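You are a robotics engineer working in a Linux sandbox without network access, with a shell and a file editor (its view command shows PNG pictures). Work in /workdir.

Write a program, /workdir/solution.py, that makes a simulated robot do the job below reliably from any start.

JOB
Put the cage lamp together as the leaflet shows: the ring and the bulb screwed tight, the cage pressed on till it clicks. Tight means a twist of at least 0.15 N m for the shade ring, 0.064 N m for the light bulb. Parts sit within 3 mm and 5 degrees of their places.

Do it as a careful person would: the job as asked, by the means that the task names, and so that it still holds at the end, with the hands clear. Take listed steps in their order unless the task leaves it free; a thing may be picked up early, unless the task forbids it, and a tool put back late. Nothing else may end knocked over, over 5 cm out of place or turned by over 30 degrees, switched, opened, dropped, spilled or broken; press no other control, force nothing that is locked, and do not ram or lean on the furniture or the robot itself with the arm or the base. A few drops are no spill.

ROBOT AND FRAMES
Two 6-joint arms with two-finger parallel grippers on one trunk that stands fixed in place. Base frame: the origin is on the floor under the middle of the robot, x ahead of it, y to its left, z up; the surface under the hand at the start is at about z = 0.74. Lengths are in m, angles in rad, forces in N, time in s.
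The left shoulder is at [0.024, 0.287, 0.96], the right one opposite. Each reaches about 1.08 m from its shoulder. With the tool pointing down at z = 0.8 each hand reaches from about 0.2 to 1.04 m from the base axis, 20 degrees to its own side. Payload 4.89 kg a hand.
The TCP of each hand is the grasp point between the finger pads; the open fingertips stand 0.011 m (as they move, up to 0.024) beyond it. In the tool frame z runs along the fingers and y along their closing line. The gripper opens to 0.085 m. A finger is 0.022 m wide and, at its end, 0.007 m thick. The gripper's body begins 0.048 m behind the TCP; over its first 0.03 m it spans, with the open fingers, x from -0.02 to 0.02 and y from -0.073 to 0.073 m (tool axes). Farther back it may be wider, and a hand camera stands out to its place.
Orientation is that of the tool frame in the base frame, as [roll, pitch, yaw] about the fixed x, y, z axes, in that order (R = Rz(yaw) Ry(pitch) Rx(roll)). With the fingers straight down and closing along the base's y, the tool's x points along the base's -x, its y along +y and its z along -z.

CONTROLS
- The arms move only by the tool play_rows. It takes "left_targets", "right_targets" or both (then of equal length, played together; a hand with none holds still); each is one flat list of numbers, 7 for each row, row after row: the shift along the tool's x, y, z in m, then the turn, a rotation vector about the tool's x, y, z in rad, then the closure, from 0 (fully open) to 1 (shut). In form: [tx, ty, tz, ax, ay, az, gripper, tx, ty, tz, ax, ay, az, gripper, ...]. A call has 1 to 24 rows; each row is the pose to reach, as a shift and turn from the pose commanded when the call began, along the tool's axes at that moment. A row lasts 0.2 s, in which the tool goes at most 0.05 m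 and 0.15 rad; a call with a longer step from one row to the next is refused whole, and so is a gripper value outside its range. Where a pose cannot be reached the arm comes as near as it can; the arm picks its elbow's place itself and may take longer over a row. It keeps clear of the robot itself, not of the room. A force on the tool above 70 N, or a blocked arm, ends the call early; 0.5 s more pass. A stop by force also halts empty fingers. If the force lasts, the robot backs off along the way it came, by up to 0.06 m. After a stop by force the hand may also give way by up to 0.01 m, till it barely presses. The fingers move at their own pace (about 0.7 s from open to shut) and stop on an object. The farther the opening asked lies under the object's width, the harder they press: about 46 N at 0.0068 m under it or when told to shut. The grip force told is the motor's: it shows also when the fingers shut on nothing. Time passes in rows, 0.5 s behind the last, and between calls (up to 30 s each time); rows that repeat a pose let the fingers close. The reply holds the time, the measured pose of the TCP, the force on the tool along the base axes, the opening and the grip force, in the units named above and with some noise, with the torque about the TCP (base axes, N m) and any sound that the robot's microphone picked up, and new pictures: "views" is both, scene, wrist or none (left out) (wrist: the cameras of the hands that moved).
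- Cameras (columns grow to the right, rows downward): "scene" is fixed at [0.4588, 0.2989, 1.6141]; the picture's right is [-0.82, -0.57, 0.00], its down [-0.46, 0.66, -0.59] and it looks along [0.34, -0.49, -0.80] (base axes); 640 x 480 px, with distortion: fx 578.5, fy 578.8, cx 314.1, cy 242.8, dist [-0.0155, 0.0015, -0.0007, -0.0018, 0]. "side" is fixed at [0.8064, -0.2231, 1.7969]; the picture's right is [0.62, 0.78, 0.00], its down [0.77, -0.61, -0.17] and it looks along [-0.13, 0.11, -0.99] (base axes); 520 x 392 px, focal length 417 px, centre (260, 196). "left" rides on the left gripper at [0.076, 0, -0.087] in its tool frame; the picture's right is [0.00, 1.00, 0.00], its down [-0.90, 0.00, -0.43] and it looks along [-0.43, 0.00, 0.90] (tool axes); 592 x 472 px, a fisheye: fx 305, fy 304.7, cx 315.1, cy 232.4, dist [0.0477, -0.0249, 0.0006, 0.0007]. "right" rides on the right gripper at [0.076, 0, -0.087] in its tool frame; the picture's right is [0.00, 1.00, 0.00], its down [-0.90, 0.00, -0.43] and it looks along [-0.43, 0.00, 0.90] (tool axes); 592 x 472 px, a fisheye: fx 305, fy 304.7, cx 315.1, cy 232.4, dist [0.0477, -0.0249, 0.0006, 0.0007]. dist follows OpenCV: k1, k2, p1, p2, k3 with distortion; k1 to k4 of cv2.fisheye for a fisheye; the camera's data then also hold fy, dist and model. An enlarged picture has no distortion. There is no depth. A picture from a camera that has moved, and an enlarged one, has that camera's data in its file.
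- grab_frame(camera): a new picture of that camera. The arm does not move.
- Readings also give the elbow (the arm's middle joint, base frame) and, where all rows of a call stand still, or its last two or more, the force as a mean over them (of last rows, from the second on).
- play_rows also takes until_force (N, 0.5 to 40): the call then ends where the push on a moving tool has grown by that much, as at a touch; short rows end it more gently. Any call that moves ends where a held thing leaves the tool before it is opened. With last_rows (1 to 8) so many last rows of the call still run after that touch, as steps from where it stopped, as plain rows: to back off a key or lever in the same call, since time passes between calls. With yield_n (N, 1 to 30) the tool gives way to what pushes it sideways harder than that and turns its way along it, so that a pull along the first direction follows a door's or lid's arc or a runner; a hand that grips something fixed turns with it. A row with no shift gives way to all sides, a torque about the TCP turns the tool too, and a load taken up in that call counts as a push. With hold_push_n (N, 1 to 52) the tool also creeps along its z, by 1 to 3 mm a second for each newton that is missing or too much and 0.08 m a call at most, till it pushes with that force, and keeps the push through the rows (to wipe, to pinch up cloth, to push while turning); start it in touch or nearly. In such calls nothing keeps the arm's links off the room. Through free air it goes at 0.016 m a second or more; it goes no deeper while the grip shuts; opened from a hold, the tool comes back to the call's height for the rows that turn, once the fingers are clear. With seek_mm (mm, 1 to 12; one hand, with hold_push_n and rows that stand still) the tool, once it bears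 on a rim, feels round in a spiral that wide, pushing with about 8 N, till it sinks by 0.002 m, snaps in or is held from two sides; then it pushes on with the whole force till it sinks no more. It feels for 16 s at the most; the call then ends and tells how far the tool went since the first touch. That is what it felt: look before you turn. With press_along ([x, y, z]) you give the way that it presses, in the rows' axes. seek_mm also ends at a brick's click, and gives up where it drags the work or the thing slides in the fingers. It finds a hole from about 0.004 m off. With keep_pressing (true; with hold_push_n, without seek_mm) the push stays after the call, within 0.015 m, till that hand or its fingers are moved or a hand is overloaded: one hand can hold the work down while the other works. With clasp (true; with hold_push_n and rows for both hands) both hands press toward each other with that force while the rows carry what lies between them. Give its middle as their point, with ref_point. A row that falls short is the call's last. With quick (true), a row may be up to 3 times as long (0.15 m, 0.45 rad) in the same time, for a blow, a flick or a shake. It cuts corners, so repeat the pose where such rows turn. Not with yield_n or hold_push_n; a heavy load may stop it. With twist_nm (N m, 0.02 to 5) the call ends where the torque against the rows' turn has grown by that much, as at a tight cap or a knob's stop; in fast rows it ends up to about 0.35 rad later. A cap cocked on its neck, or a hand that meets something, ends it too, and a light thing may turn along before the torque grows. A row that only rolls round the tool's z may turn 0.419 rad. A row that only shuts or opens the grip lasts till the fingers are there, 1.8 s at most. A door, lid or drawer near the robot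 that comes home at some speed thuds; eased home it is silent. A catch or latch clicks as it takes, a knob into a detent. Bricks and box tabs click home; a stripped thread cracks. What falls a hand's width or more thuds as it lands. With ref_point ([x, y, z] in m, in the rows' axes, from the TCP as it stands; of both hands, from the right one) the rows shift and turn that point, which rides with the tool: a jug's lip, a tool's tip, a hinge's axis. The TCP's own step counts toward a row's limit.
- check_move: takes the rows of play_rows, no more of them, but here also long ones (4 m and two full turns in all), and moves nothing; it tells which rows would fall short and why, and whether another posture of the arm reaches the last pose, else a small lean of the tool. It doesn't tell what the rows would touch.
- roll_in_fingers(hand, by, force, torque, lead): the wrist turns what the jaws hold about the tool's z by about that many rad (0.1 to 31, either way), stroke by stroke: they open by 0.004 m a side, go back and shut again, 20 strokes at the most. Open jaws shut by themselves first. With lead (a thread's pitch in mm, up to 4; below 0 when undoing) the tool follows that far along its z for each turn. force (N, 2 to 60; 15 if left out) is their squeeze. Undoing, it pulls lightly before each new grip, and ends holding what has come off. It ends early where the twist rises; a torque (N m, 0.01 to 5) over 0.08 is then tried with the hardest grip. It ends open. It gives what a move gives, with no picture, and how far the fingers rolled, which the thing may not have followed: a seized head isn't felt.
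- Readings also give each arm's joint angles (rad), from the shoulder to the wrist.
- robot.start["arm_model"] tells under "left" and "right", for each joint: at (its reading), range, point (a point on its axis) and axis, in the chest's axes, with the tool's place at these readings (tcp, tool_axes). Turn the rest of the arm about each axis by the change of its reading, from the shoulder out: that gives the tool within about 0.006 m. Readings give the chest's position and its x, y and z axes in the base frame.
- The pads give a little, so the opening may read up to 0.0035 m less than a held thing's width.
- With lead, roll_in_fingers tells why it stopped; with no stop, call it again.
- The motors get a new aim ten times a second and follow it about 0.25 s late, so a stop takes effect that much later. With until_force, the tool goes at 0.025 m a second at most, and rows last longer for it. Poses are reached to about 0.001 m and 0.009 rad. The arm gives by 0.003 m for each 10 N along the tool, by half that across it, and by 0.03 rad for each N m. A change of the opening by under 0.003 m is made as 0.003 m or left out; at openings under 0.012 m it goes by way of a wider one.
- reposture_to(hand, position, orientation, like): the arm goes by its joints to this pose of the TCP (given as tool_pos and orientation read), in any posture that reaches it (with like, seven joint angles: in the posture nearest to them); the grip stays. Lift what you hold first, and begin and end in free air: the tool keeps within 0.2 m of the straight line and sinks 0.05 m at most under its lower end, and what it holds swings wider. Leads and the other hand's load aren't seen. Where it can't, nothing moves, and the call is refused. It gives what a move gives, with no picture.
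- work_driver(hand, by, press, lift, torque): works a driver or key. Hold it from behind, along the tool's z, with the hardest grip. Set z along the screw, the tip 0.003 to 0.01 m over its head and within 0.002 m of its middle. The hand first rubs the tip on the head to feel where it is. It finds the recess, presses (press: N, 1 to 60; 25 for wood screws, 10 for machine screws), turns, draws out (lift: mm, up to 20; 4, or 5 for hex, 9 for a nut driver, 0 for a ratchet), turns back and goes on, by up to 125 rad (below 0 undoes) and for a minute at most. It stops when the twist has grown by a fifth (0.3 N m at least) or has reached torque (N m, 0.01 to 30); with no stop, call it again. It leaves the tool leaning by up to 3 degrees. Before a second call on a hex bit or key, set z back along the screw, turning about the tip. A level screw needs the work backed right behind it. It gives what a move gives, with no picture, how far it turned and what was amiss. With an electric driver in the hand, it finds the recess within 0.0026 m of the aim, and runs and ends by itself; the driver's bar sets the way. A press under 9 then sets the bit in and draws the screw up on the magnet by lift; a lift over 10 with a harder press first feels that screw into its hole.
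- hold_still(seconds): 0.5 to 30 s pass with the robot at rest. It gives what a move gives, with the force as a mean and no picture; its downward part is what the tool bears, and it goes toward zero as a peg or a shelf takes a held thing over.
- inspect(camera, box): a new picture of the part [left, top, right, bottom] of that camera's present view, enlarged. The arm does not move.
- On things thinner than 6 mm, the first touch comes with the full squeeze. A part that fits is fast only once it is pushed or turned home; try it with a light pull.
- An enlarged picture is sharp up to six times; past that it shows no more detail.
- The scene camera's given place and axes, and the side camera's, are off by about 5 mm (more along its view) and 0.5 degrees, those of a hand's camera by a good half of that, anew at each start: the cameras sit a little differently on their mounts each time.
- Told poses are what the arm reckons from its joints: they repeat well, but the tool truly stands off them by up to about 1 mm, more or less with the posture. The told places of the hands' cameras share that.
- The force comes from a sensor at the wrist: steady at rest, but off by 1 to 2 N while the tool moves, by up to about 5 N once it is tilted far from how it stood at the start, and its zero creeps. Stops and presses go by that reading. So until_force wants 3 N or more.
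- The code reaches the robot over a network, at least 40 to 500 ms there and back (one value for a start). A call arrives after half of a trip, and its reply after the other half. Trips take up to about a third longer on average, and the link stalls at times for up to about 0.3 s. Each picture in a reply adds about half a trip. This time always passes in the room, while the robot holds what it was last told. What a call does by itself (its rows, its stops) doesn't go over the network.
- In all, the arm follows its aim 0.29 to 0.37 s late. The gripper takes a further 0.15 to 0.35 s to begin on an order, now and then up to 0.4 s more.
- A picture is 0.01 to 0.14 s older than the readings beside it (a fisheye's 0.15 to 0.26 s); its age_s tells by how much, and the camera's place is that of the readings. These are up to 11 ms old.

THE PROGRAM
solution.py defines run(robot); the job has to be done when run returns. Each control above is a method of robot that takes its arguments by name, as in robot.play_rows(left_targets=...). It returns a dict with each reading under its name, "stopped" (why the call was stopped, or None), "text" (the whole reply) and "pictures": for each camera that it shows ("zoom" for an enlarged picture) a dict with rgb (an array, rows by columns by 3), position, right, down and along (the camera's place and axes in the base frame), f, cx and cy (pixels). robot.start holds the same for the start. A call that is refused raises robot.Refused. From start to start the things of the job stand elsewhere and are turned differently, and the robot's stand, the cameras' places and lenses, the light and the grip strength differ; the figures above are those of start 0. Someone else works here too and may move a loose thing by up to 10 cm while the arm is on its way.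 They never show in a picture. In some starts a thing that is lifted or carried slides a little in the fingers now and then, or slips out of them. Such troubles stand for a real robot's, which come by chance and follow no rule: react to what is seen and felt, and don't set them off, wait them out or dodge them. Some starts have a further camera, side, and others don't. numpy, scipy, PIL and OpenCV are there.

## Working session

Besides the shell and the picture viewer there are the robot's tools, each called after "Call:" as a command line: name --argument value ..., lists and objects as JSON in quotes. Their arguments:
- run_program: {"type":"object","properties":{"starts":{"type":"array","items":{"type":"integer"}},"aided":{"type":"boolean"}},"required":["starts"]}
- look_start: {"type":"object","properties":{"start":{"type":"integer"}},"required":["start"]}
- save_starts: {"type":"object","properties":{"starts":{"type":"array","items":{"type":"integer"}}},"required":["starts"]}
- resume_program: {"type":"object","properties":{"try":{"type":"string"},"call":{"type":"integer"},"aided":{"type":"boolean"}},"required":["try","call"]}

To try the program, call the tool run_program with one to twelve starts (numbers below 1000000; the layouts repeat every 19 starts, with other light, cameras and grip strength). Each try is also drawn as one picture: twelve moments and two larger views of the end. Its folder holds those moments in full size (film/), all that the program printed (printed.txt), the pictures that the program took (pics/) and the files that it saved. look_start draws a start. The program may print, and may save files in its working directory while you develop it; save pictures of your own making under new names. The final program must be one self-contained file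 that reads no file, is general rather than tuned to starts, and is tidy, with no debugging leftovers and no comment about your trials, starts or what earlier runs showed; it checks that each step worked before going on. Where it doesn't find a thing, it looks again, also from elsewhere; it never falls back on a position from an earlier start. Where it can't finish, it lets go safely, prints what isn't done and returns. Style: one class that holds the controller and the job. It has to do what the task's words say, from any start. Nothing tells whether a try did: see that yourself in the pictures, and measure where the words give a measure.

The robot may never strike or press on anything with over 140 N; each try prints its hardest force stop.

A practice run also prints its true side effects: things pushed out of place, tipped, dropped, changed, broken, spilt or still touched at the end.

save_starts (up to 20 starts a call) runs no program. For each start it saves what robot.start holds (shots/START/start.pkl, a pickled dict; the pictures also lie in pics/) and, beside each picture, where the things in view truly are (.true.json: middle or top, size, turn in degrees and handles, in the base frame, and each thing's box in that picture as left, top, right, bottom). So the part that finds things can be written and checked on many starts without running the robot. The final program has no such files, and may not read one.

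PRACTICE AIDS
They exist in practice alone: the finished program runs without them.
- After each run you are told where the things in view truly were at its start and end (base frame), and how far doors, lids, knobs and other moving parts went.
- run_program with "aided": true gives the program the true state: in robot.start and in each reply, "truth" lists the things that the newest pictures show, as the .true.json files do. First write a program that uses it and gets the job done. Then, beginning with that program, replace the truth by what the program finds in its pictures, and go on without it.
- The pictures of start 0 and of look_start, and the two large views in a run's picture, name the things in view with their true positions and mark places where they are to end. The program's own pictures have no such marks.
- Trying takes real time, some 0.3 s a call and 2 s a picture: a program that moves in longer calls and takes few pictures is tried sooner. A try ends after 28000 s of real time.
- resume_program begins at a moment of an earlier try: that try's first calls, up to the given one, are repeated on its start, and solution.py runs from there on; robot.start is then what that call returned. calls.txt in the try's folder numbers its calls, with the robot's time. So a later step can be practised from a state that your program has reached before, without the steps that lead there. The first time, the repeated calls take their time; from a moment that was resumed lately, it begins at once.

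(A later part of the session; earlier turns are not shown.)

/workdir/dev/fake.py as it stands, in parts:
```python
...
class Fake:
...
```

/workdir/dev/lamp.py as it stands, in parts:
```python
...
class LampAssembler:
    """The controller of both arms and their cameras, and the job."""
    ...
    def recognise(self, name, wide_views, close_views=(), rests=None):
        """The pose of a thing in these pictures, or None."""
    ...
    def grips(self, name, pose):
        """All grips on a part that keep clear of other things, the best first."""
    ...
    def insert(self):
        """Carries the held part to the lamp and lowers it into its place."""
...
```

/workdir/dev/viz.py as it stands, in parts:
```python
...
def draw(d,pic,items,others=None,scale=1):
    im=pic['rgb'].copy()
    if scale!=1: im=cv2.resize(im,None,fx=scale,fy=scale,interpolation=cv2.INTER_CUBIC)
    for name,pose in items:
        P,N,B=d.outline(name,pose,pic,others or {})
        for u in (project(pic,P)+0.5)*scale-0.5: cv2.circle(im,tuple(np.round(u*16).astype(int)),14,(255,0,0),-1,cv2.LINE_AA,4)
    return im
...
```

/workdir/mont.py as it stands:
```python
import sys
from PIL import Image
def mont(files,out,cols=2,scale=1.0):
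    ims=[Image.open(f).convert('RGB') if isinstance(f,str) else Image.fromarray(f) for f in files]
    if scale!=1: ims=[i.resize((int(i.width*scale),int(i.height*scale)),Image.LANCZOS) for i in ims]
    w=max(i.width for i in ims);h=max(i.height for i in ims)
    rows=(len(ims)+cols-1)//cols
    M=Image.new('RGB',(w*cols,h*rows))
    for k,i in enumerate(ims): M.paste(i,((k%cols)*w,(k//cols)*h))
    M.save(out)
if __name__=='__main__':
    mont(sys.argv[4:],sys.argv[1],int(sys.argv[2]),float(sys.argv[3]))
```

```bash
cd /workdir && for s in 5 6 7; do echo "=== $s"; awk '/press_cage/{f=1} f' runs/017_start$s/trace.txt | grep -v -E "recognise (base|shade|holder)" | cut -c1-230 | head -42; done
```

```text
=== 5
 735.7 #320  press_cage
 735.7 #320   put_on cage
 735.7 #320    locate cage
 747.1 #327      recognise cage 1.50/0.51/3 (array([ 0.947, -0.22 ,  0.794]), 'err [ 0.2  2.4 -1.7] tilt 113.3/113')
 747.1 #327    pick cage
 747.1 #327      grip cage ('right', 'cost 4.29', 'direct', False, 'w', 0.0652, 0.083, 'z', array([ 0.03,  0.37, -0.93]), 'x', array([-0.81, -0.53, -0.24]), 'lean 2.25') 0.1s
 756.2 #330      refit cage 0.59 d [ 0.1  0.3 -0.4] 0.1 err [ 0.4  2.6 -2. ] tilt 113.2/113
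 769.2 #335      hold 0.0649 [-1.9, 1.1, 1.2]
 771.5 #337      refit cage 0.62 d [ 0.1  0.2 -0.1] 0.4 err [ 0.7  2.  -2.1] tilt 113.5/113
 771.5 #337     grip cage ('right', 'cost 1.46', 'direct', True, 'w', 0.0638, 0.082, 'z', array([ 0.55,  0.5 , -0.67]), 'x', array([0.19, 0.71, 0.68]), 'lean 0.87') 0.1s
 771.5 #337    put_down
 787.9 #342       stop: ['stopped in row 18 (right hand): the force on the tool changed by as much as was asked; the commanded pose now '] [0.851, -0.303, 0.775] [0.3, -1.3, 4.5] 0.04 0.0649 None
 792.0 #344    locate cage
 803.0 #351      recognise cage 1.80/0.57/5 (array([ 0.856, -0.292,  0.771]), 'err [ 0.6  1.2 -1.3] tilt 90.4/91')
 803.0 #351    pick cage
 803.0 #351      grip cage ('right', 'cost 5.58', 'direct', False, 'w', 0.018, 0.036, 'z', array([ 0.27, -0.18, -0.95]), 'x', array([ 0.51,  0.86, -0.02]), 'lean 1.60') 0.0s
 819.8 #355      refit cage 0.64 d [ 0.9 -0.4  0.1] 0.2 err [ 1.6  0.9 -1.4] tilt 90.6/91
 832.5 #360      hold 0.0177 [1.6, -1.9, 2.6]
 834.8 #362      refit cage 0.62 d [ 0.4 -0.3 -0.2] 0.2 err [ 0.8  1.1 -1.5] tilt 90.5/90
 834.8 #362    !! put_on the cage still lies the wrong way round
 834.8 #362   !! press_cage the cage still lies the wrong way round
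 834.8 #362  free_hand
 837.8 #363   put_down
 844.8 #366      stop: ['stopped in row 14 (right hand): the force on the tool changed by as much as was asked; the commanded pose now '] [0.8001, -0.3826, 0.7814] [1.4, -1.8, 1.5] 0.08 0.0177 None
 848.9 #368  survey
 862.3 #374    recognise cage 1.94/0.55/5 (array([ 0.854, -0.292,  0.774]), 'err [-1.2 -0.2  0.7] tilt 91.0/91')
 874.1 #376  press_cage
 874.1 #376   put_on cage
 874.1 #376    locate cage
 884.1 #383      recognise cage 1.83/0.55/3 (array([ 0.856, -0.291,  0.771]), 'err [ 0.5  0.6 -1. ] tilt 90.0/91')
 884.1 #383    pick cage
 884.1 #383      grip cage ('right', 'cost 5.59', 'direct', False, 'w', 0.018, 0.036, 'z', array([ 0.27, -0.19, -0.94]), 'x', array([ 0.51,  0.86, -0.03]), 'lean 1.60') 0.0s
 898.2 #387      refit cage 0.64 d [ 0.5 -0.5 -0.1] 0.4 err [ 1.   0.1 -1.5] tilt 90.4/91
 910.7 #392      hold 0.0173 [1.5, -1.9, 1.9]
 913.0 #394      refit cage 0.61 d [1.  0.  0.5] 1.0 err [ 0.8  0.1 -1.8] tilt 90.8/91
 913.0 #394     grip cage ('right', 'cost 1.47', 'direct', True, 'w', 0.0638, 0.082, 'z', array([ 0.29, -0.69, -0.66]), 'x', array([ 0.63, -0.39,  0.68]), 'lean 0.87') 0.0s
 913.0 #394    put_down
 931.2 #399       stop: ['stopped in row 18 (right hand): the force on the tool changed by as much as was asked; the commanded pose now '] [0.7941, -0.2941, 0.7782] [-1.3, 0.0, 2.0] 0.05 0.0173 None
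 935.2 #401    locate cage
 949.9 #409      recognise cage 1.76/0.55/3 (array([ 0.866, -0.377,  0.771]), 'err [ 0.3  2.5 -1.5] tilt 90.4/91')
 949.9 #409    pick cage
 949.9 #409      grip cage ('right', 'cost 5.58', 'direct', False, 'w', 0.018, 0.036, 'z', array([-0.26, -0.2 , -0.94]), 'x', array([ 0.66, -0.75, -0.02]), 'lean 1.60') 0.0s
=== 6
 598.4 #294  press_cage
 598.4 #294   put_on cage
 598.4 #294    locate cage
 608.3 #301      recognise cage 1.90/0.57/3 (array([ 1.065, -0.459,  0.771]), 'err [ 0.7  0.6 -1.4] tilt 90.6/91')
 608.3 #301      recognise cage 1.90/0.63/2 (array([ 1.065, -0.459,  0.771]), 'err [ 0.7  0.6 -1.6] tilt 90.2/91')
 622.6 #308      recognise cage 1.99/0.56/2 (array([ 1.066, -0.459,  0.771]), 'err [ 1.3  0.5 -0.9] tilt 90.2/91')
 622.6 #308    pick cage
 622.6 #308      grip cage ('right', 'cost 6.78', 'direct', False, 'w', 0.018, 0.027, 'z', array([ 0.65,  0.08, -0.76]), 'x', array([ 0.1 , -1.  , -0.02]), 'lean 1.60') 0.0s
 630.0 #311      refit cage 0.64 d [-0.2 -0.   0.2] 0.7 err [ 1.5  0.5 -1.1] tilt 90.7/91
 640.3 #316      hold 0.0171 [-0.7, 0.4, 0.7]
 642.2 #318      refit cage 0.56 d [ 25.    8.2 -31.9] 21.0 err [ 1.4  0.7 -1.1] tilt 74.4/75
 642.2 #318     grip cage ('right', 'cost 1.47', 'direct', True, 'w', 0.0638, 0.082, 'z', array([ 0.69, -0.28, -0.67]), 'x', array([ 0.41, -0.61,  0.68]), 'lean 0.87') 0.1s
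 642.2 #318    put_down
 653.5 #322       stop: ['stopped in row 17 (right hand): the force on the tool changed by as much as was asked; the commanded pose now '] [0.756, -0.2072, 0.776] [-0.3, 0.6, 1.8] -0.01 0.0175 None
 657.1 #324    locate cage
 669.8 #332      recognise cage 1.80/0.56/3 (array([ 0.851, -0.274,  0.771]), 'err [ 0.3  0.1 -1.2] tilt 90.3/91')
 669.8 #332    pick cage
 669.8 #332      grip cage ('right', 'cost 5.58', 'direct', False, 'w', 0.018, 0.036, 'z', array([ 0.19,  0.27, -0.94]), 'x', array([ 0.78, -0.62, -0.02]), 'lean 1.60') 0.0s
 679.2 #335      refit cage 0.65 d [0.  0.2 0.5] 0.5 err [ 0.4  0.4 -1.1] tilt 90.8/91
 689.7 #340      hold 0.0171 [0.8, 0.0, 1.7]
 691.7 #342      refit cage 0.62 d [-0.2 -0.2 -0.6] 0.3 err [ 0.4  0.2 -0.9] tilt 90.5/90
 691.7 #342    !! put_on the cage still lies the wrong way round
 691.7 #342   !! press_cage the cage still lies the wrong way round
 691.7 #342  free_hand
 694.0 #343   put_down
 700.1 #346      stop: ['stopped in row 14 (right hand): the force on the tool changed by as much as was asked; the commanded pose now '] [0.7654, -0.2094, 0.7806] [0.3, 0.0, 0.6] 0.01 0.0171 None
 703.4 #348  survey
 715.5 #354    recognise cage 1.96/0.57/5 (array([ 0.85 , -0.275,  0.772]), 'err [-0.3 -0.7  0.2] tilt 89.7/91')
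 726.7 #356  press_cage
 726.7 #356   put_on cage
 726.7 #356    locate cage
 735.3 #363      recognise cage 1.79/0.56/2 (array([ 0.851, -0.275,  0.772]), 'err [ 0.7 -0.2 -1. ] tilt 90.5/91')
 735.3 #363    pick cage
 735.3 #363      grip cage ('right', 'cost 5.58', 'direct', False, 'w', 0.018, 0.036, 'z', array([ 0.19,  0.27, -0.94]), 'x', array([ 0.78, -0.62, -0.02]), 'lean 1.60') 0.0s
 743.5 #366      refit cage 0.65 d [ 0.   0.2 -0.2] 0.2 err [ 0.8  0.  -1.3] tilt 90.7/91
 754.0 #371      hold 0.0171 [0.3, -0.6, 1.4]
 755.9 #373      refit cage 0.61 d [-0.1 -0.3 -0.1] 0.4 err [ 0.5  0.7 -1.3] tilt 90.5/90
 755.9 #373     grip cage ('right', 'cost 1.48', 'direct', True, 'w', 0.0638, 0.082, 'z', array([ 0.7 , -0.27, -0.66]), 'x', array([ 0.4 , -0.62,  0.67]), 'lean 0.87') 0.1s
 755.9 #373    put_down
 761.7 #375       stop: ['stopped in row 17 (right hand): the force on the tool changed by as much as was asked; the commanded pose now '] [0.7627, -0.2053, 0.7771] [0.3, 0.0, -0.7] 0.02 0.0171 None
 764.9 #377    locate cage
 777.4 #385      recognise cage 1.96/0.57/1 (array([ 0.853, -0.259,  0.781]), 'err [ 0.4  0.1 -0.8] tilt 102.9/103')
=== 7
 658.1 #336  press_cage
 658.1 #336   put_on cage
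 658.1 #336    locate cage
 667.2 #343      recognise cage 1.78/0.54/3 (array([ 0.96 , -0.214,  0.787]), 'err [-0.1 -1.  -1.2] tilt 102.8/103')
 667.2 #343    pick cage
 667.2 #343      grip cage ('right', 'cost 3.53', 'direct', False, 'w', 0.0638, 0.082, 'z', array([-0.05,  0.49, -0.87]), 'x', array([ 0.08, -0.87, -0.49]), 'lean 2.31') 0.1s
 675.2 #346      refit cage 0.58 d [ 0.5  0.4 -0.1] 0.2 err [ 0.3 -0.5 -1.2] tilt 102.6/103
 681.1 #348       stop: ['stopped in row 17 (right hand): the force on the tool changed by as much as was asked; the commanded pose now '] [0.9555, -0.1629, 0.7801] [-0.9, -0.5, -1.4] -0.07 0.0825 None
 681.1 #348      hold 0.0825 [-0.9, -0.5, -1.4]
 681.1 #348     !! pick the fingers met something on their way to the cage
 681.1 #348    !! put_on the fingers met something on their way to the cage
 681.1 #348   !! press_cage the fingers met something on their way to the cage
 681.1 #348  free_hand
 684.9 #350  survey
 695.2 #356    recognise cage 2.00/0.51/4 (array([ 0.959, -0.217,  0.787]), 'err [-1.5 -3.8 -1.5] tilt 103.6/103')
 705.6 #358  press_cage
 705.6 #358   put_on cage
 705.6 #358    locate cage
 715.3 #365      recognise cage 1.77/0.54/3 (array([ 0.96 , -0.214,  0.786]), 'err [-1.  -1.  -1.8] tilt 102.7/103')
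 715.3 #365    pick cage
 715.3 #365      grip cage ('right', 'cost 3.54', 'direct', False, 'w', 0.0638, 0.082, 'z', array([-0.05,  0.49, -0.87]), 'x', array([ 0.08, -0.87, -0.5 ]), 'lean 2.31') 0.1s
 723.8 #368      refit cage 0.58 d [0.7 0.4 0.1] 0.0 err [-0.4 -0.6 -1.7] tilt 102.6/103
 729.6 #370       stop: ['stopped in row 17 (right hand): the force on the tool changed by as much as was asked; the commanded pose now '] [0.9557, -0.1631, 0.7805] [-1.2, -0.7, -1.1] -0.1 0.0825 None
 729.6 #370      hold 0.0825 [-1.2, -0.7, -1.1]
 729.6 #370     !! pick the fingers met something on their way to the cage
 729.6 #370    !! put_on the fingers met something on their way to the cage
 729.6 #370   !! press_cage the fingers met something on their way to the cage
 729.6 #370  free_hand
 733.2 #372  survey
 742.5 #378    recognise cage 2.01/0.52/4 (array([ 0.958, -0.216,  0.788]), 'err [-2.  -3.6 -1.1] tilt 103.4/103')
 752.9 #380  press_cage
 752.9 #380   put_on cage
 752.9 #380    locate cage
 762.5 #387      recognise cage 1.77/0.55/4 (array([ 0.96 , -0.214,  0.787]), 'err [-1.1 -1.  -1.4] tilt 102.8/103')
 762.5 #387    pick cage
 762.5 #387      grip cage ('right', 'cost 3.53', 'direct', False, 'w', 0.0638, 0.082, 'z', array([-0.05,  0.49, -0.87]), 'x', array([ 0.08, -0.87, -0.49]), 'lean 2.31') 0.1s
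 771.3 #390      refit cage 0.58 d [ 0.6  0.4 -0.6] 0.2 err [-0.6 -0.5 -1.8] tilt 102.6/103
 777.3 #392       stop: ['stopped in row 18 (right hand): the force on the tool changed by as much as was asked; the commanded pose now '] [0.9564, -0.1632, 0.7804] [-1.2, -0.6, -1.3] -0.09 0.0825 None
 777.3 #392      hold 0.0825 [-1.2, -0.6, -1.3]
 777.3 #392     !! pick the fingers met something on their way to the cage
 777.3 #392    !! put_on the fingers met something on their way to the cage
 777.3 #392   !! press_cage the fingers met something on their way to the cage
```

```bash
cd /workdir && for s in 1 4 7 8; do echo "=== $s"; grep -B7 -A3 -m1 '!!' runs/017_start$s/trace.txt | cut -c1-230; done; grep -h -E "heard|check_hold" runs/017*/trace.txt | cut -c1-200
```

```text
=== 1
 155.7 #86     grip shade ('left', 'cost 0.00', 'direct', True, 'w', 0.0036, 0.022, 'z', array([-0.,  0., -1.]), 'x', array([-1., -0.,  0.]), 'lean 0.00') 0.0s
 159.9 #89     refit shade 0.78 d [ 0.1  0.1 -0.2] 0.1 err [-0.7 -1.1 -0.7] tilt 0.2/0
 170.1 #94     hold 0.0036 [0.6, -1.1, 0.9]
 172.0 #96     refit shade 0.70 d [-1.6 -1.1 -0.7] 0.2 err [ 0.1 -1.3 -1.6] tilt 0.1/0
 172.0 #96   insert
 180.9 #101     refit shade 0.66 d [ 0.5 -1.5  0.2] 0.3 err [-0.5 -1.4 -2.2] tilt 0.6/0
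 180.9 #102     lamp 0.34 d [-0.6  0.2 -0. ] err [-1.6 -1.  -0.3] tilt 0.0/0
 180.9 #102    !! insert the lamp is no longer where it was
 180.9 #102   !! put_on the lamp is no longer where it was
 180.9 #102  free_hand
 183.4 #103   put_down
=== 4
 197.2 #110   check_seat shade
 197.2 #111     refit shade 0.71 d [ 0.4 -0.4  1.6] 0.1 err [ 0.6 -0.  -0.7] tilt 0.1/0
 197.2 #111  screw ring
 197.2 #111   put_on ring
 197.2 #111    locate ring
 206.6 #116      recognise ring 0.00/0.01/1 None
 206.6 #116      recognise ring 0.00/0.00/0 None
 206.6 #116     !! locate the ring isn't in sight
 206.6 #116    !! put_on the ring isn't in sight
 206.6 #116   !! screw the ring isn't in sight
 206.6 #116  free_hand
=== 7
 168.3 #90     recognise ring 0.00/0.00/0 None
 168.3 #90     recognise bulb 0.00/0.00/0 None
 168.3 #90     recognise cage 0.00/0.00/0 None
 168.3 #90   pick shade
 168.3 #90     grip shade ('left', 'cost 0.00', 'direct', True, 'w', 0.0036, 0.022, 'z', array([-0.,  0., -1.]), 'x', array([-1., -0.,  0.]), 'lean 0.00') 0.0s
 172.6 #93     refit shade 0.81 d [ 0.   0.3 -0.1] 0.2 err [ 1.3  1.4 -0.1] tilt 0.2/0
 182.8 #98     hold 0.0 [-0.2, 0.1, 0.9]
 182.8 #98    !! pick the fingers didn't find the shade
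 182.8 #98   !! put_on the fingers didn't find the shade
 182.8 #98  free_hand
 186.2 #100  survey
=== 8
 123.2 #61     recognise bulb 0.00/0.00/0 None
 123.2 #61     recognise cage 0.00/0.00/0 None
 123.2 #61   pick sleeve
 123.2 #61     grip sleeve ('left', 'cost 0.00', 'direct', True, 'w', 0.049, 0.067, 'z', array([ 0., -0., -1.]), 'x', array([-1., -0., -0.]), 'lean 0.00') 0.0s
 127.9 #64     refit sleeve 0.70 d [0.2 0.2 0.4] 0.3 err [ 1.4  1.  -0.7] tilt 0.5/0
 133.5 #66      stop: ['stopped in row 14 (left hand): the force on the tool changed by as much as was asked; the commanded pose now l'] [0.7066, 0.187, 0.793] [-0.1, 0.7, 1.0] 0.0 0.0673 None
 133.5 #66     hold 0.0673 [-0.1, 0.7, 1.0]
 133.5 #66    !! pick the fingers met something on their way to the sleeve
 133.5 #66   !! put_on the fingers met something on their way to the sleeve
 133.5 #66  free_hand
 137.3 #68  survey
 709.2 #364     stop: ['heard: snap'] [0.7506, -0.0269, 0.9308] [-4.5, -0.6, 36.1] 0.0 0.0 snap
 697.6 #340     stop: ['heard: snap'] [0.7383, 0.0429, 0.9302] [-0.3, -1.5, 34.7] 0.04 0.0 snap
 664.0 #346     stop: ['heard: snap'] [0.7537, -0.0166, 0.9304] [-2.8, -1.4, 33.7] 0.01 0.0 snap
 690.5 #360     stop: ['heard: snap'] [0.7325, 0.037, 0.9304] [-2.5, 0.9, 25.0] 0.0 0.0 snap
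 719.0 #376     stop: ['heard: snap'] [0.7615, -0.0059, 0.9304] [-3.8, -1.9, 25.8] 0.04 0.0 snap
 769.9 #395     stop: ['heard: snap'] [0.758, 0.0133, 0.9303] [-2.9, -0.6, 35.6] 0.02 0.0 snap
 728.4 #373     stop: ['heard: snap'] [0.7557, -0.0225, 0.9304] [-4.3, -1.2, 34.5] 0.01 0.0 snap
 783.8 #380     stop: ['heard: snap'] [0.7317, -0.0518, 0.9299] [-3.8, -1.4, 36.4] 0.02 0.0 snap
 770.2 #400     stop: ['heard: snap'] [0.7615, 0.0198, 0.9303] [-2.5, -1.2, 36.1] -0.01 0.0 snap
```

```bash
cd /workdir && grep -E "recognise (sleeve) [01]\.[1-9]|refit sleeve" runs/017_start8/trace.txt | cut -c1-150 | head; echo; grep -E "recognise (shade) [01]\.[1-9]|refit shade" runs/017_start7/trace.txt | cut -c1-150| head -12; echo;  grep -E "recognise (ring) [01]\.[0-9]+/0.[1-9]|refit ring" runs/017_start4/trace.txt | cut -c1-150| head; echo;  grep -E "recognise (sleeve) [01]\.[1-9]|refit sleeve" runs/017_start1/trace.txt | cut -c1-150 | head -5; grep -h " lamp 0" runs/017*/trace.txt | awk '{print $4}' | sort | head -30 | tr '\n' ' '; ls runs/017_start1/pics | head -100 | tr '\n' ' '
```

```text
   8.1 #6    recognise sleeve 0.98/0.54/1 (array([0.702, 0.183, 0.746]), 'err [-2.7 -2.9 -0.5] tilt 0.4/0')
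 123.2 #61     recognise sleeve 0.98/0.76/1 (array([0.706, 0.187, 0.745]), 'err [ 1.3  0.8 -1.1] tilt 0.2/0')
 127.9 #64     refit sleeve 0.70 d [0.2 0.2 0.4] 0.3 err [ 1.4  1.  -0.7] tilt 0.5/0
 147.0 #74    recognise sleeve 0.95/0.55/1 (array([0.737, 0.142, 0.745]), 'err [ 0.4  0.3 -0.5] tilt 0.2/0')
 163.7 #80     recognise sleeve 0.97/0.79/1 (array([0.738, 0.143, 0.745]), 'err [ 1.   0.6 -0.9] tilt 0.1/0')
 168.6 #83     refit sleeve 0.72 d [0.2 0.1 0.5] 0.3 err [ 1.2  0.7 -0.4] tilt 0.4/0
 182.8 #90     refit sleeve 0.75 d [ 0.1 -0.6  0.5] 0.2 err [ 2.   0.2 -0.4] tilt 0.6/0
 187.7 #93     refit sleeve 0.73 d [-0.3 -0.   0.2] 0.3 err [ 1.8  0.2 -0. ] tilt 0.6/1
 190.2 #96     refit sleeve 0.72 d [ 0.3  0.3 -0.1] 0.0 err [ 1.4  0.6 -0.1] tilt 0.1/0
 207.1 #104     refit sleeve 0.84 d [ 0.4  0.5 -0.5] 0.1 err [1.8 0.3 0. ] tilt 0.1/0

   7.8 #6    recognise shade 0.98/0.52/1 (array([0.881, 0.343, 0.746]), 'err [-1.7 -1.5  0.1] tilt 0.1/0')
  25.4 #12     recognise shade 0.59/0.76/1 (array([0.882, 0.348, 0.745]), 'err [-0.9  2.9 -0.6] tilt 0.1/0')
 119.7 #62     recognise shade 0.99/0.62/1 (array([0.884, 0.346, 0.745]), 'err [ 1.3  0.9 -1.2] tilt 0.2/0')
 168.3 #90     recognise shade 0.98/0.82/1 (array([0.884, 0.346, 0.746]), 'err [1.3 1.2 0.1] tilt 0.1/0')
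 172.6 #93     refit shade 0.81 d [ 0.   0.3 -0.1] 0.2 err [ 1.3  1.4 -0.1] tilt 0.2/0
 195.5 #106    recognise shade 0.95/0.61/1 (array([0.826, 0.34 , 0.746]), 'err [-0.2 -0.1  0.1] tilt 0.2/0')
 210.8 #112     recognise shade 0.98/0.83/1 (array([0.827, 0.341, 0.746]), 'err [0.9 0.7 0. ] tilt 0.1/0')
 216.7 #115     refit shade 0.82 d [-0.1  0.1 -0.2] 0.2 err [ 0.8  0.8 -0.2] tilt 0.2/0
 229.3 #122     refit shade 0.71 d [ 0.2  0.8 -0.8] 0.5 err [ 1.5  1.4 -1.3] tilt 0.5/1
 238.4 #127     refit shade 0.63 d [-0.   1.1 -0.8] 0.3 err [ 1.2  0.9 -1.5] tilt 0.2/0
 240.4 #130     refit shade 0.56 d [ 0.5 -0.   0.2] 0.5 err [ 1.8 -0.3 -0.6] tilt 0.5/1
 252.2 #137     refit shade 0.73 d [0.8 0.1 1.3] 0.2 err [ 1.6 -0.  -0.2] tilt 0.2/0

   7.8 #6    recognise ring 1.00/0.69/1 (array([ 0.665, -0.328,  0.744]), 'err [-2.6  0.9 -2.3] tilt 6.0/12')
 113.5 #61     recognise ring 0.71/0.47/1 (array([ 0.793, -0.123,  0.743]), 'err [125.6 204.2  -2.9] tilt 6.0/12')
 218.9 #124    recognise ring 1.00/0.72/1 (array([ 0.667, -0.333,  0.743]), 'err [-0.9 -4.  -2.6] tilt 5.6/12')
 233.2 #130      recognise ring 1.00/0.42/1 (array([ 0.67 , -0.331,  0.744]), 'err [ 0.7 -2.8 -2.3] tilt 8.1/12')
 238.9 #133      refit ring 0.60 d [-2.4  4.2  1.5] 16.2 err [-0.7 -0.9 -0.9] tilt 12.9/12
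 251.8 #140      refit ring 0.49 d [ 0.5 -5.4 -0.9] 2.4 err [-0.2 -1.1 -0.5] tilt 10.6/10
 258.4 #144      refit ring 0.57 d [-0.9 -0.2 -0.2] 0.3 err [-0.5 -1.8 -0.9] tilt 0.5/2
 260.2 #147      refit ring 0.57 d [ 0.3 -0.   0.1] 0.1 err [ 0.  -1.1 -0.8] tilt 0.1/1
 270.8 #154      refit ring 0.66 d [ 0.3 -0.1 -0.4] 0.5 err [-0.  -2.1 -0.3] tilt 0.5/0
 275.5 #158     refit ring 0.68 d [0.2 0.1 0.7] 0.4 err [-0.7 -1.9 -0.2] tilt 0.4/0

   7.9 #6    recognise sleeve 0.86/0.60/1 (array([0.711, 0.253, 0.746]), 'err [ 2.4  1.8 -0.1] tilt 0.2/0')
 111.9 #61     recognise sleeve 0.84/0.73/1 (array([0.709, 0.249, 0.744]), 'err [ 0.2 -1.6 -1.5] tilt 0.3/0')
 117.8 #64     refit sleeve 0.69 d [0.1 0.1 0.3] 0.2 err [ 0.3 -1.5 -1.2] tilt 0.5/0
 130.6 #71     refit sleeve 0.75 d [ 0.1 -1.6  0.5] 0.2 err [ 0.  -1.5 -0.7] tilt 0.7/0
 135.3 #74     refit sleeve 0.69 d [-0.   0.2 -0.3] 0.2 err [ 0.3 -1.1 -1.1] tilt 0.3/1
0.34 0.35 0.36 0.36 0.37 0.39 0.39 0.39 0.40 0.40 0.40 0.40 0.40 0.40 0.41 0.42 0.42 0.43 0.43 0.43 0.44 0.45 0.45 0.46 0.47 0.49 0.50 0.52 0.53 0.54 000_left.json 000_left.png 000_right.json 000_right.png 000_scene.json 000_scene.png 000_side.json 000_side.png 003_left.json 003_left.png 007_right.json 007_right.png 014_right.json 014_right.png 015_zoom.json 015_zoom.png 019_zoom.json 019_zoom.png 028_zoom.json 028_zoom.png 037_zoom.json 037_zoom.png 039_zoom.json 039_zoom.png 042_zoom.json 042_zoom.png 044_zoom.json 044_zoom.png 047_zoom.json 047_zoom.png 049_zoom.json 049_zoom.png 052_zoom.json 052_zoom.png 058_zoom.json 058_zoom.png 060_zoom.json 060_zoom.png 063_zoom.json 063_zoom.png 065_zoom.json 065_zoom.png 068_zoom.json 068_zoom.png 070_zoom.json 070_zoom.png 073_zoom.json 073_zoom.png 076_left.json 076_left.png 077_zoom.json 077_zoom.png 081_zoom.json 081_zoom.png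 090_zoom.json 090_zoom.png 093_zoom.json 093_zoom.png 094_zoom.json 094_zoom.png 103_zoom.json 103_zoom.png 107_left.json 107_left.png 108_zoom.json 108_zoom.png 111_zoom.json 111_zoom.png 119_zoom.json 119_zoom.png 125_zoom.json 125_zoom.png 126_zoom.json 126_zoom.png 135_left.json 135_left.png 139_right.json 139_right.png 145_left.json 145_left.png 146_zoom.json 146_zoom.png 149_zoom.json 149_zoom.png 157_zoom.json 157_zoom.png 163_zoom.json 163_zoom.png 164_zoom.json 164_zoom.png 166_zoom.json 166_zoom.png 167_zoom.json 167_zoom.png 174_zoom.json 174_zoom.png 178_right.json 178_right.png 179_zoom.json 179_zoom.png 
```

```bash
cd /workdir && cat dev/fake.py dev/viz.py; ls runs/017_start5/*.pkl
```

```text
import pickle
class Fake:
    def __init__(s,n=0): s.start=pickle.load(open(f'/workdir/shots/{n}/start.pkl','rb'))
from lamp import *
def draw(d,pic,items,others=None,scale=1):
    im=pic['rgb'].copy()
    if scale!=1: im=cv2.resize(im,None,fx=scale,fy=scale,interpolation=cv2.INTER_CUBIC)
    for name,pose in items:
        P,N,B=d.outline(name,pose,pic,others or {})
        for u in (project(pic,P)+0.5)*scale-0.5: cv2.circle(im,tuple(np.round(u*16).astype(int)),14,(255,0,0),-1,cv2.LINE_AA,4)
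    return im
def label(im,t):
    cv2.putText(im,t,(4,16),0,0.55,(0,0,0),3); cv2.putText(im,t,(4,16),0,0.55,(255,255,0),1); return im
runs/017_start5/0028_rec_sleeve_fail.pkl
runs/017_start5/0140_rec_bulb_fail.pkl
runs/017_start5/0140_rec_ring_fail.pkl
runs/017_start5/0195_rec_bulb_fail.pkl
runs/017_start5/0195_rec_ring_fail.pkl
runs/017_start5/0254_rec_cage_fail.pkl
runs/017_start5/0473_rec_bulb.pkl
runs/017_start5/0473_rec_cage_fail.pkl
runs/017_start5/0525_rec_bulb.pkl
runs/017_start5/0525_rec_cage_fail.pkl
runs/017_start5/0747_rec_cage.pkl
runs/017_start5/0803_rec_cage.pkl
runs/017_start5/0884_rec_cage.pkl
runs/017_start5/0949_rec_cage.pkl
runs/017_start5/1023_rec_cage.pkl
runs/017_start5/1074_rec_cage.pkl
runs/017_start5/1148_rec_cage.pkl
runs/017_start5/1200_rec_cage.pkl
runs/017_start5/1273_rec_cage.pkl
runs/017_start5/1325_rec_cage.pkl
```

```bash
cd /workdir && cat > dev/load.py <<'EOF'
import sys,pickle,glob
sys.path.insert(0,'/workdir/dev')
from lamp import *
from fake import Fake
from viz import *
np.set_printoptions(precision=4,suppress=True,linewidth=200)
def load(f):
    x,st,rd,tr=pickle.load(open(f,'rb'))
    n=int(f.split('_start')[1].split('/')[0])
    import os
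    d=LampAssembler(Fake(n if os.path.exists(f'/workdir/shots/{n}') else n%19)); d.__dict__.update(st); d.reading=rd
    return d,x,tr
EOF
cat > /tmp/a.py <<'EOF'
import sys; sys.path.insert(0,'/workdir/dev')
from load import *
d,(name,a,k),tr=load('runs/017_start5/0803_rec_cage.pkl')
pose=d.recognise(name,*a,**k); d.things['cage']=pose
print(pose)
for g in d.grips('cage',pose)[:12]: print('%.2f'%g['cost'],g['direct'],g['width'],g['place'],g['tool'][:,2],g['tool'][:,1])
ims=[draw(d,p,[('cage',pose)]) for p in a[1]]
cv2.imwrite('v/a.png',np.hstack(ims)[...,::-1])
EOF
python /tmp/a.py
```

```text
(array([ 0.8558, -0.2915,  0.7711]), array([[ 0.8185, -0.285 , -0.4989],
       [-0.4734,  0.1573, -0.8667],
       [ 0.3255,  0.9455, -0.0062]]))
5.58 False 0.018 [ 0.7992 -0.3821  0.7818] [ 0.2703 -0.1826 -0.9453] [ 0.8185 -0.4734  0.3255]
5.58 False 0.018 [ 0.7992 -0.3821  0.7818] [ 0.2703 -0.1826 -0.9453] [-0.8185  0.4734 -0.3255]
5.61 False 0.018 [ 0.7983 -0.3836  0.7817] [ 0.343  -0.0517 -0.9379] [ 0.8185 -0.4734  0.3255]
5.61 False 0.018 [ 0.7983 -0.3836  0.7817] [ 0.343  -0.0517 -0.9379] [-0.8185  0.4734 -0.3255]
5.64 False 0.018 [ 0.8002 -0.3806  0.7816] [ 0.1915 -0.3093 -0.9315] [ 0.8185 -0.4734  0.3255]
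5.64 False 0.018 [ 0.8002 -0.3806  0.7816] [ 0.1915 -0.3093 -0.9315] [-0.8185  0.4734 -0.3255]
5.98 False 0.018 [ 0.7992 -0.3821  0.7818] [ 0.2703 -0.1826 -0.9453] [ 0.8185 -0.4734  0.3255]
5.98 False 0.018 [ 0.7992 -0.3821  0.7818] [ 0.2703 -0.1826 -0.9453] [-0.8185  0.4734 -0.3255]
6.01 False 0.018 [ 0.7983 -0.3836  0.7817] [ 0.343  -0.0517 -0.9379] [ 0.8185 -0.4734  0.3255]
6.01 False 0.018 [ 0.7983 -0.3836  0.7817] [ 0.343  -0.0517 -0.9379] [-0.8185  0.4734 -0.3255]
6.04 False 0.018 [ 0.8002 -0.3806  0.7816] [ 0.1915 -0.3093 -0.9315] [ 0.8185 -0.4734  0.3255]
6.04 False 0.018 [ 0.8002 -0.3806  0.7816] [ 0.1915 -0.3093 -0.9315] [-0.8185  0.4734 -0.3255]
```

View /workdir/v/a.png

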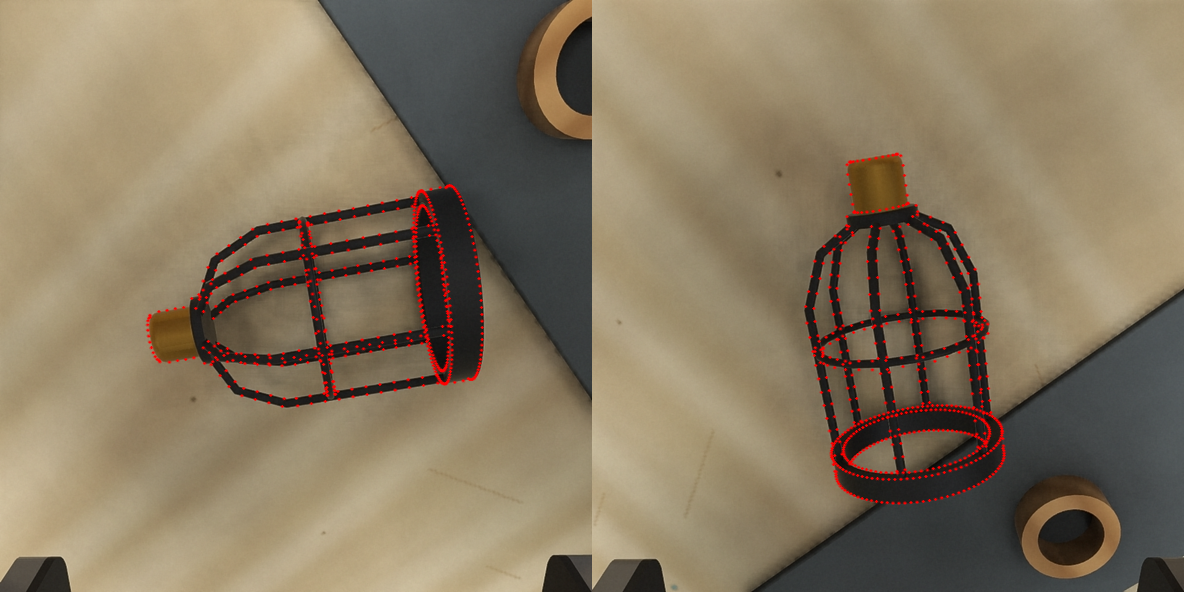

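```bash
cd /workdir && python mont.py v/a.png 3 0.7 runs/017_start1/pics/09[034]_zoom.png runs/017_start1/pics/16[347]_zoom.png
```

```text
(no output)
```

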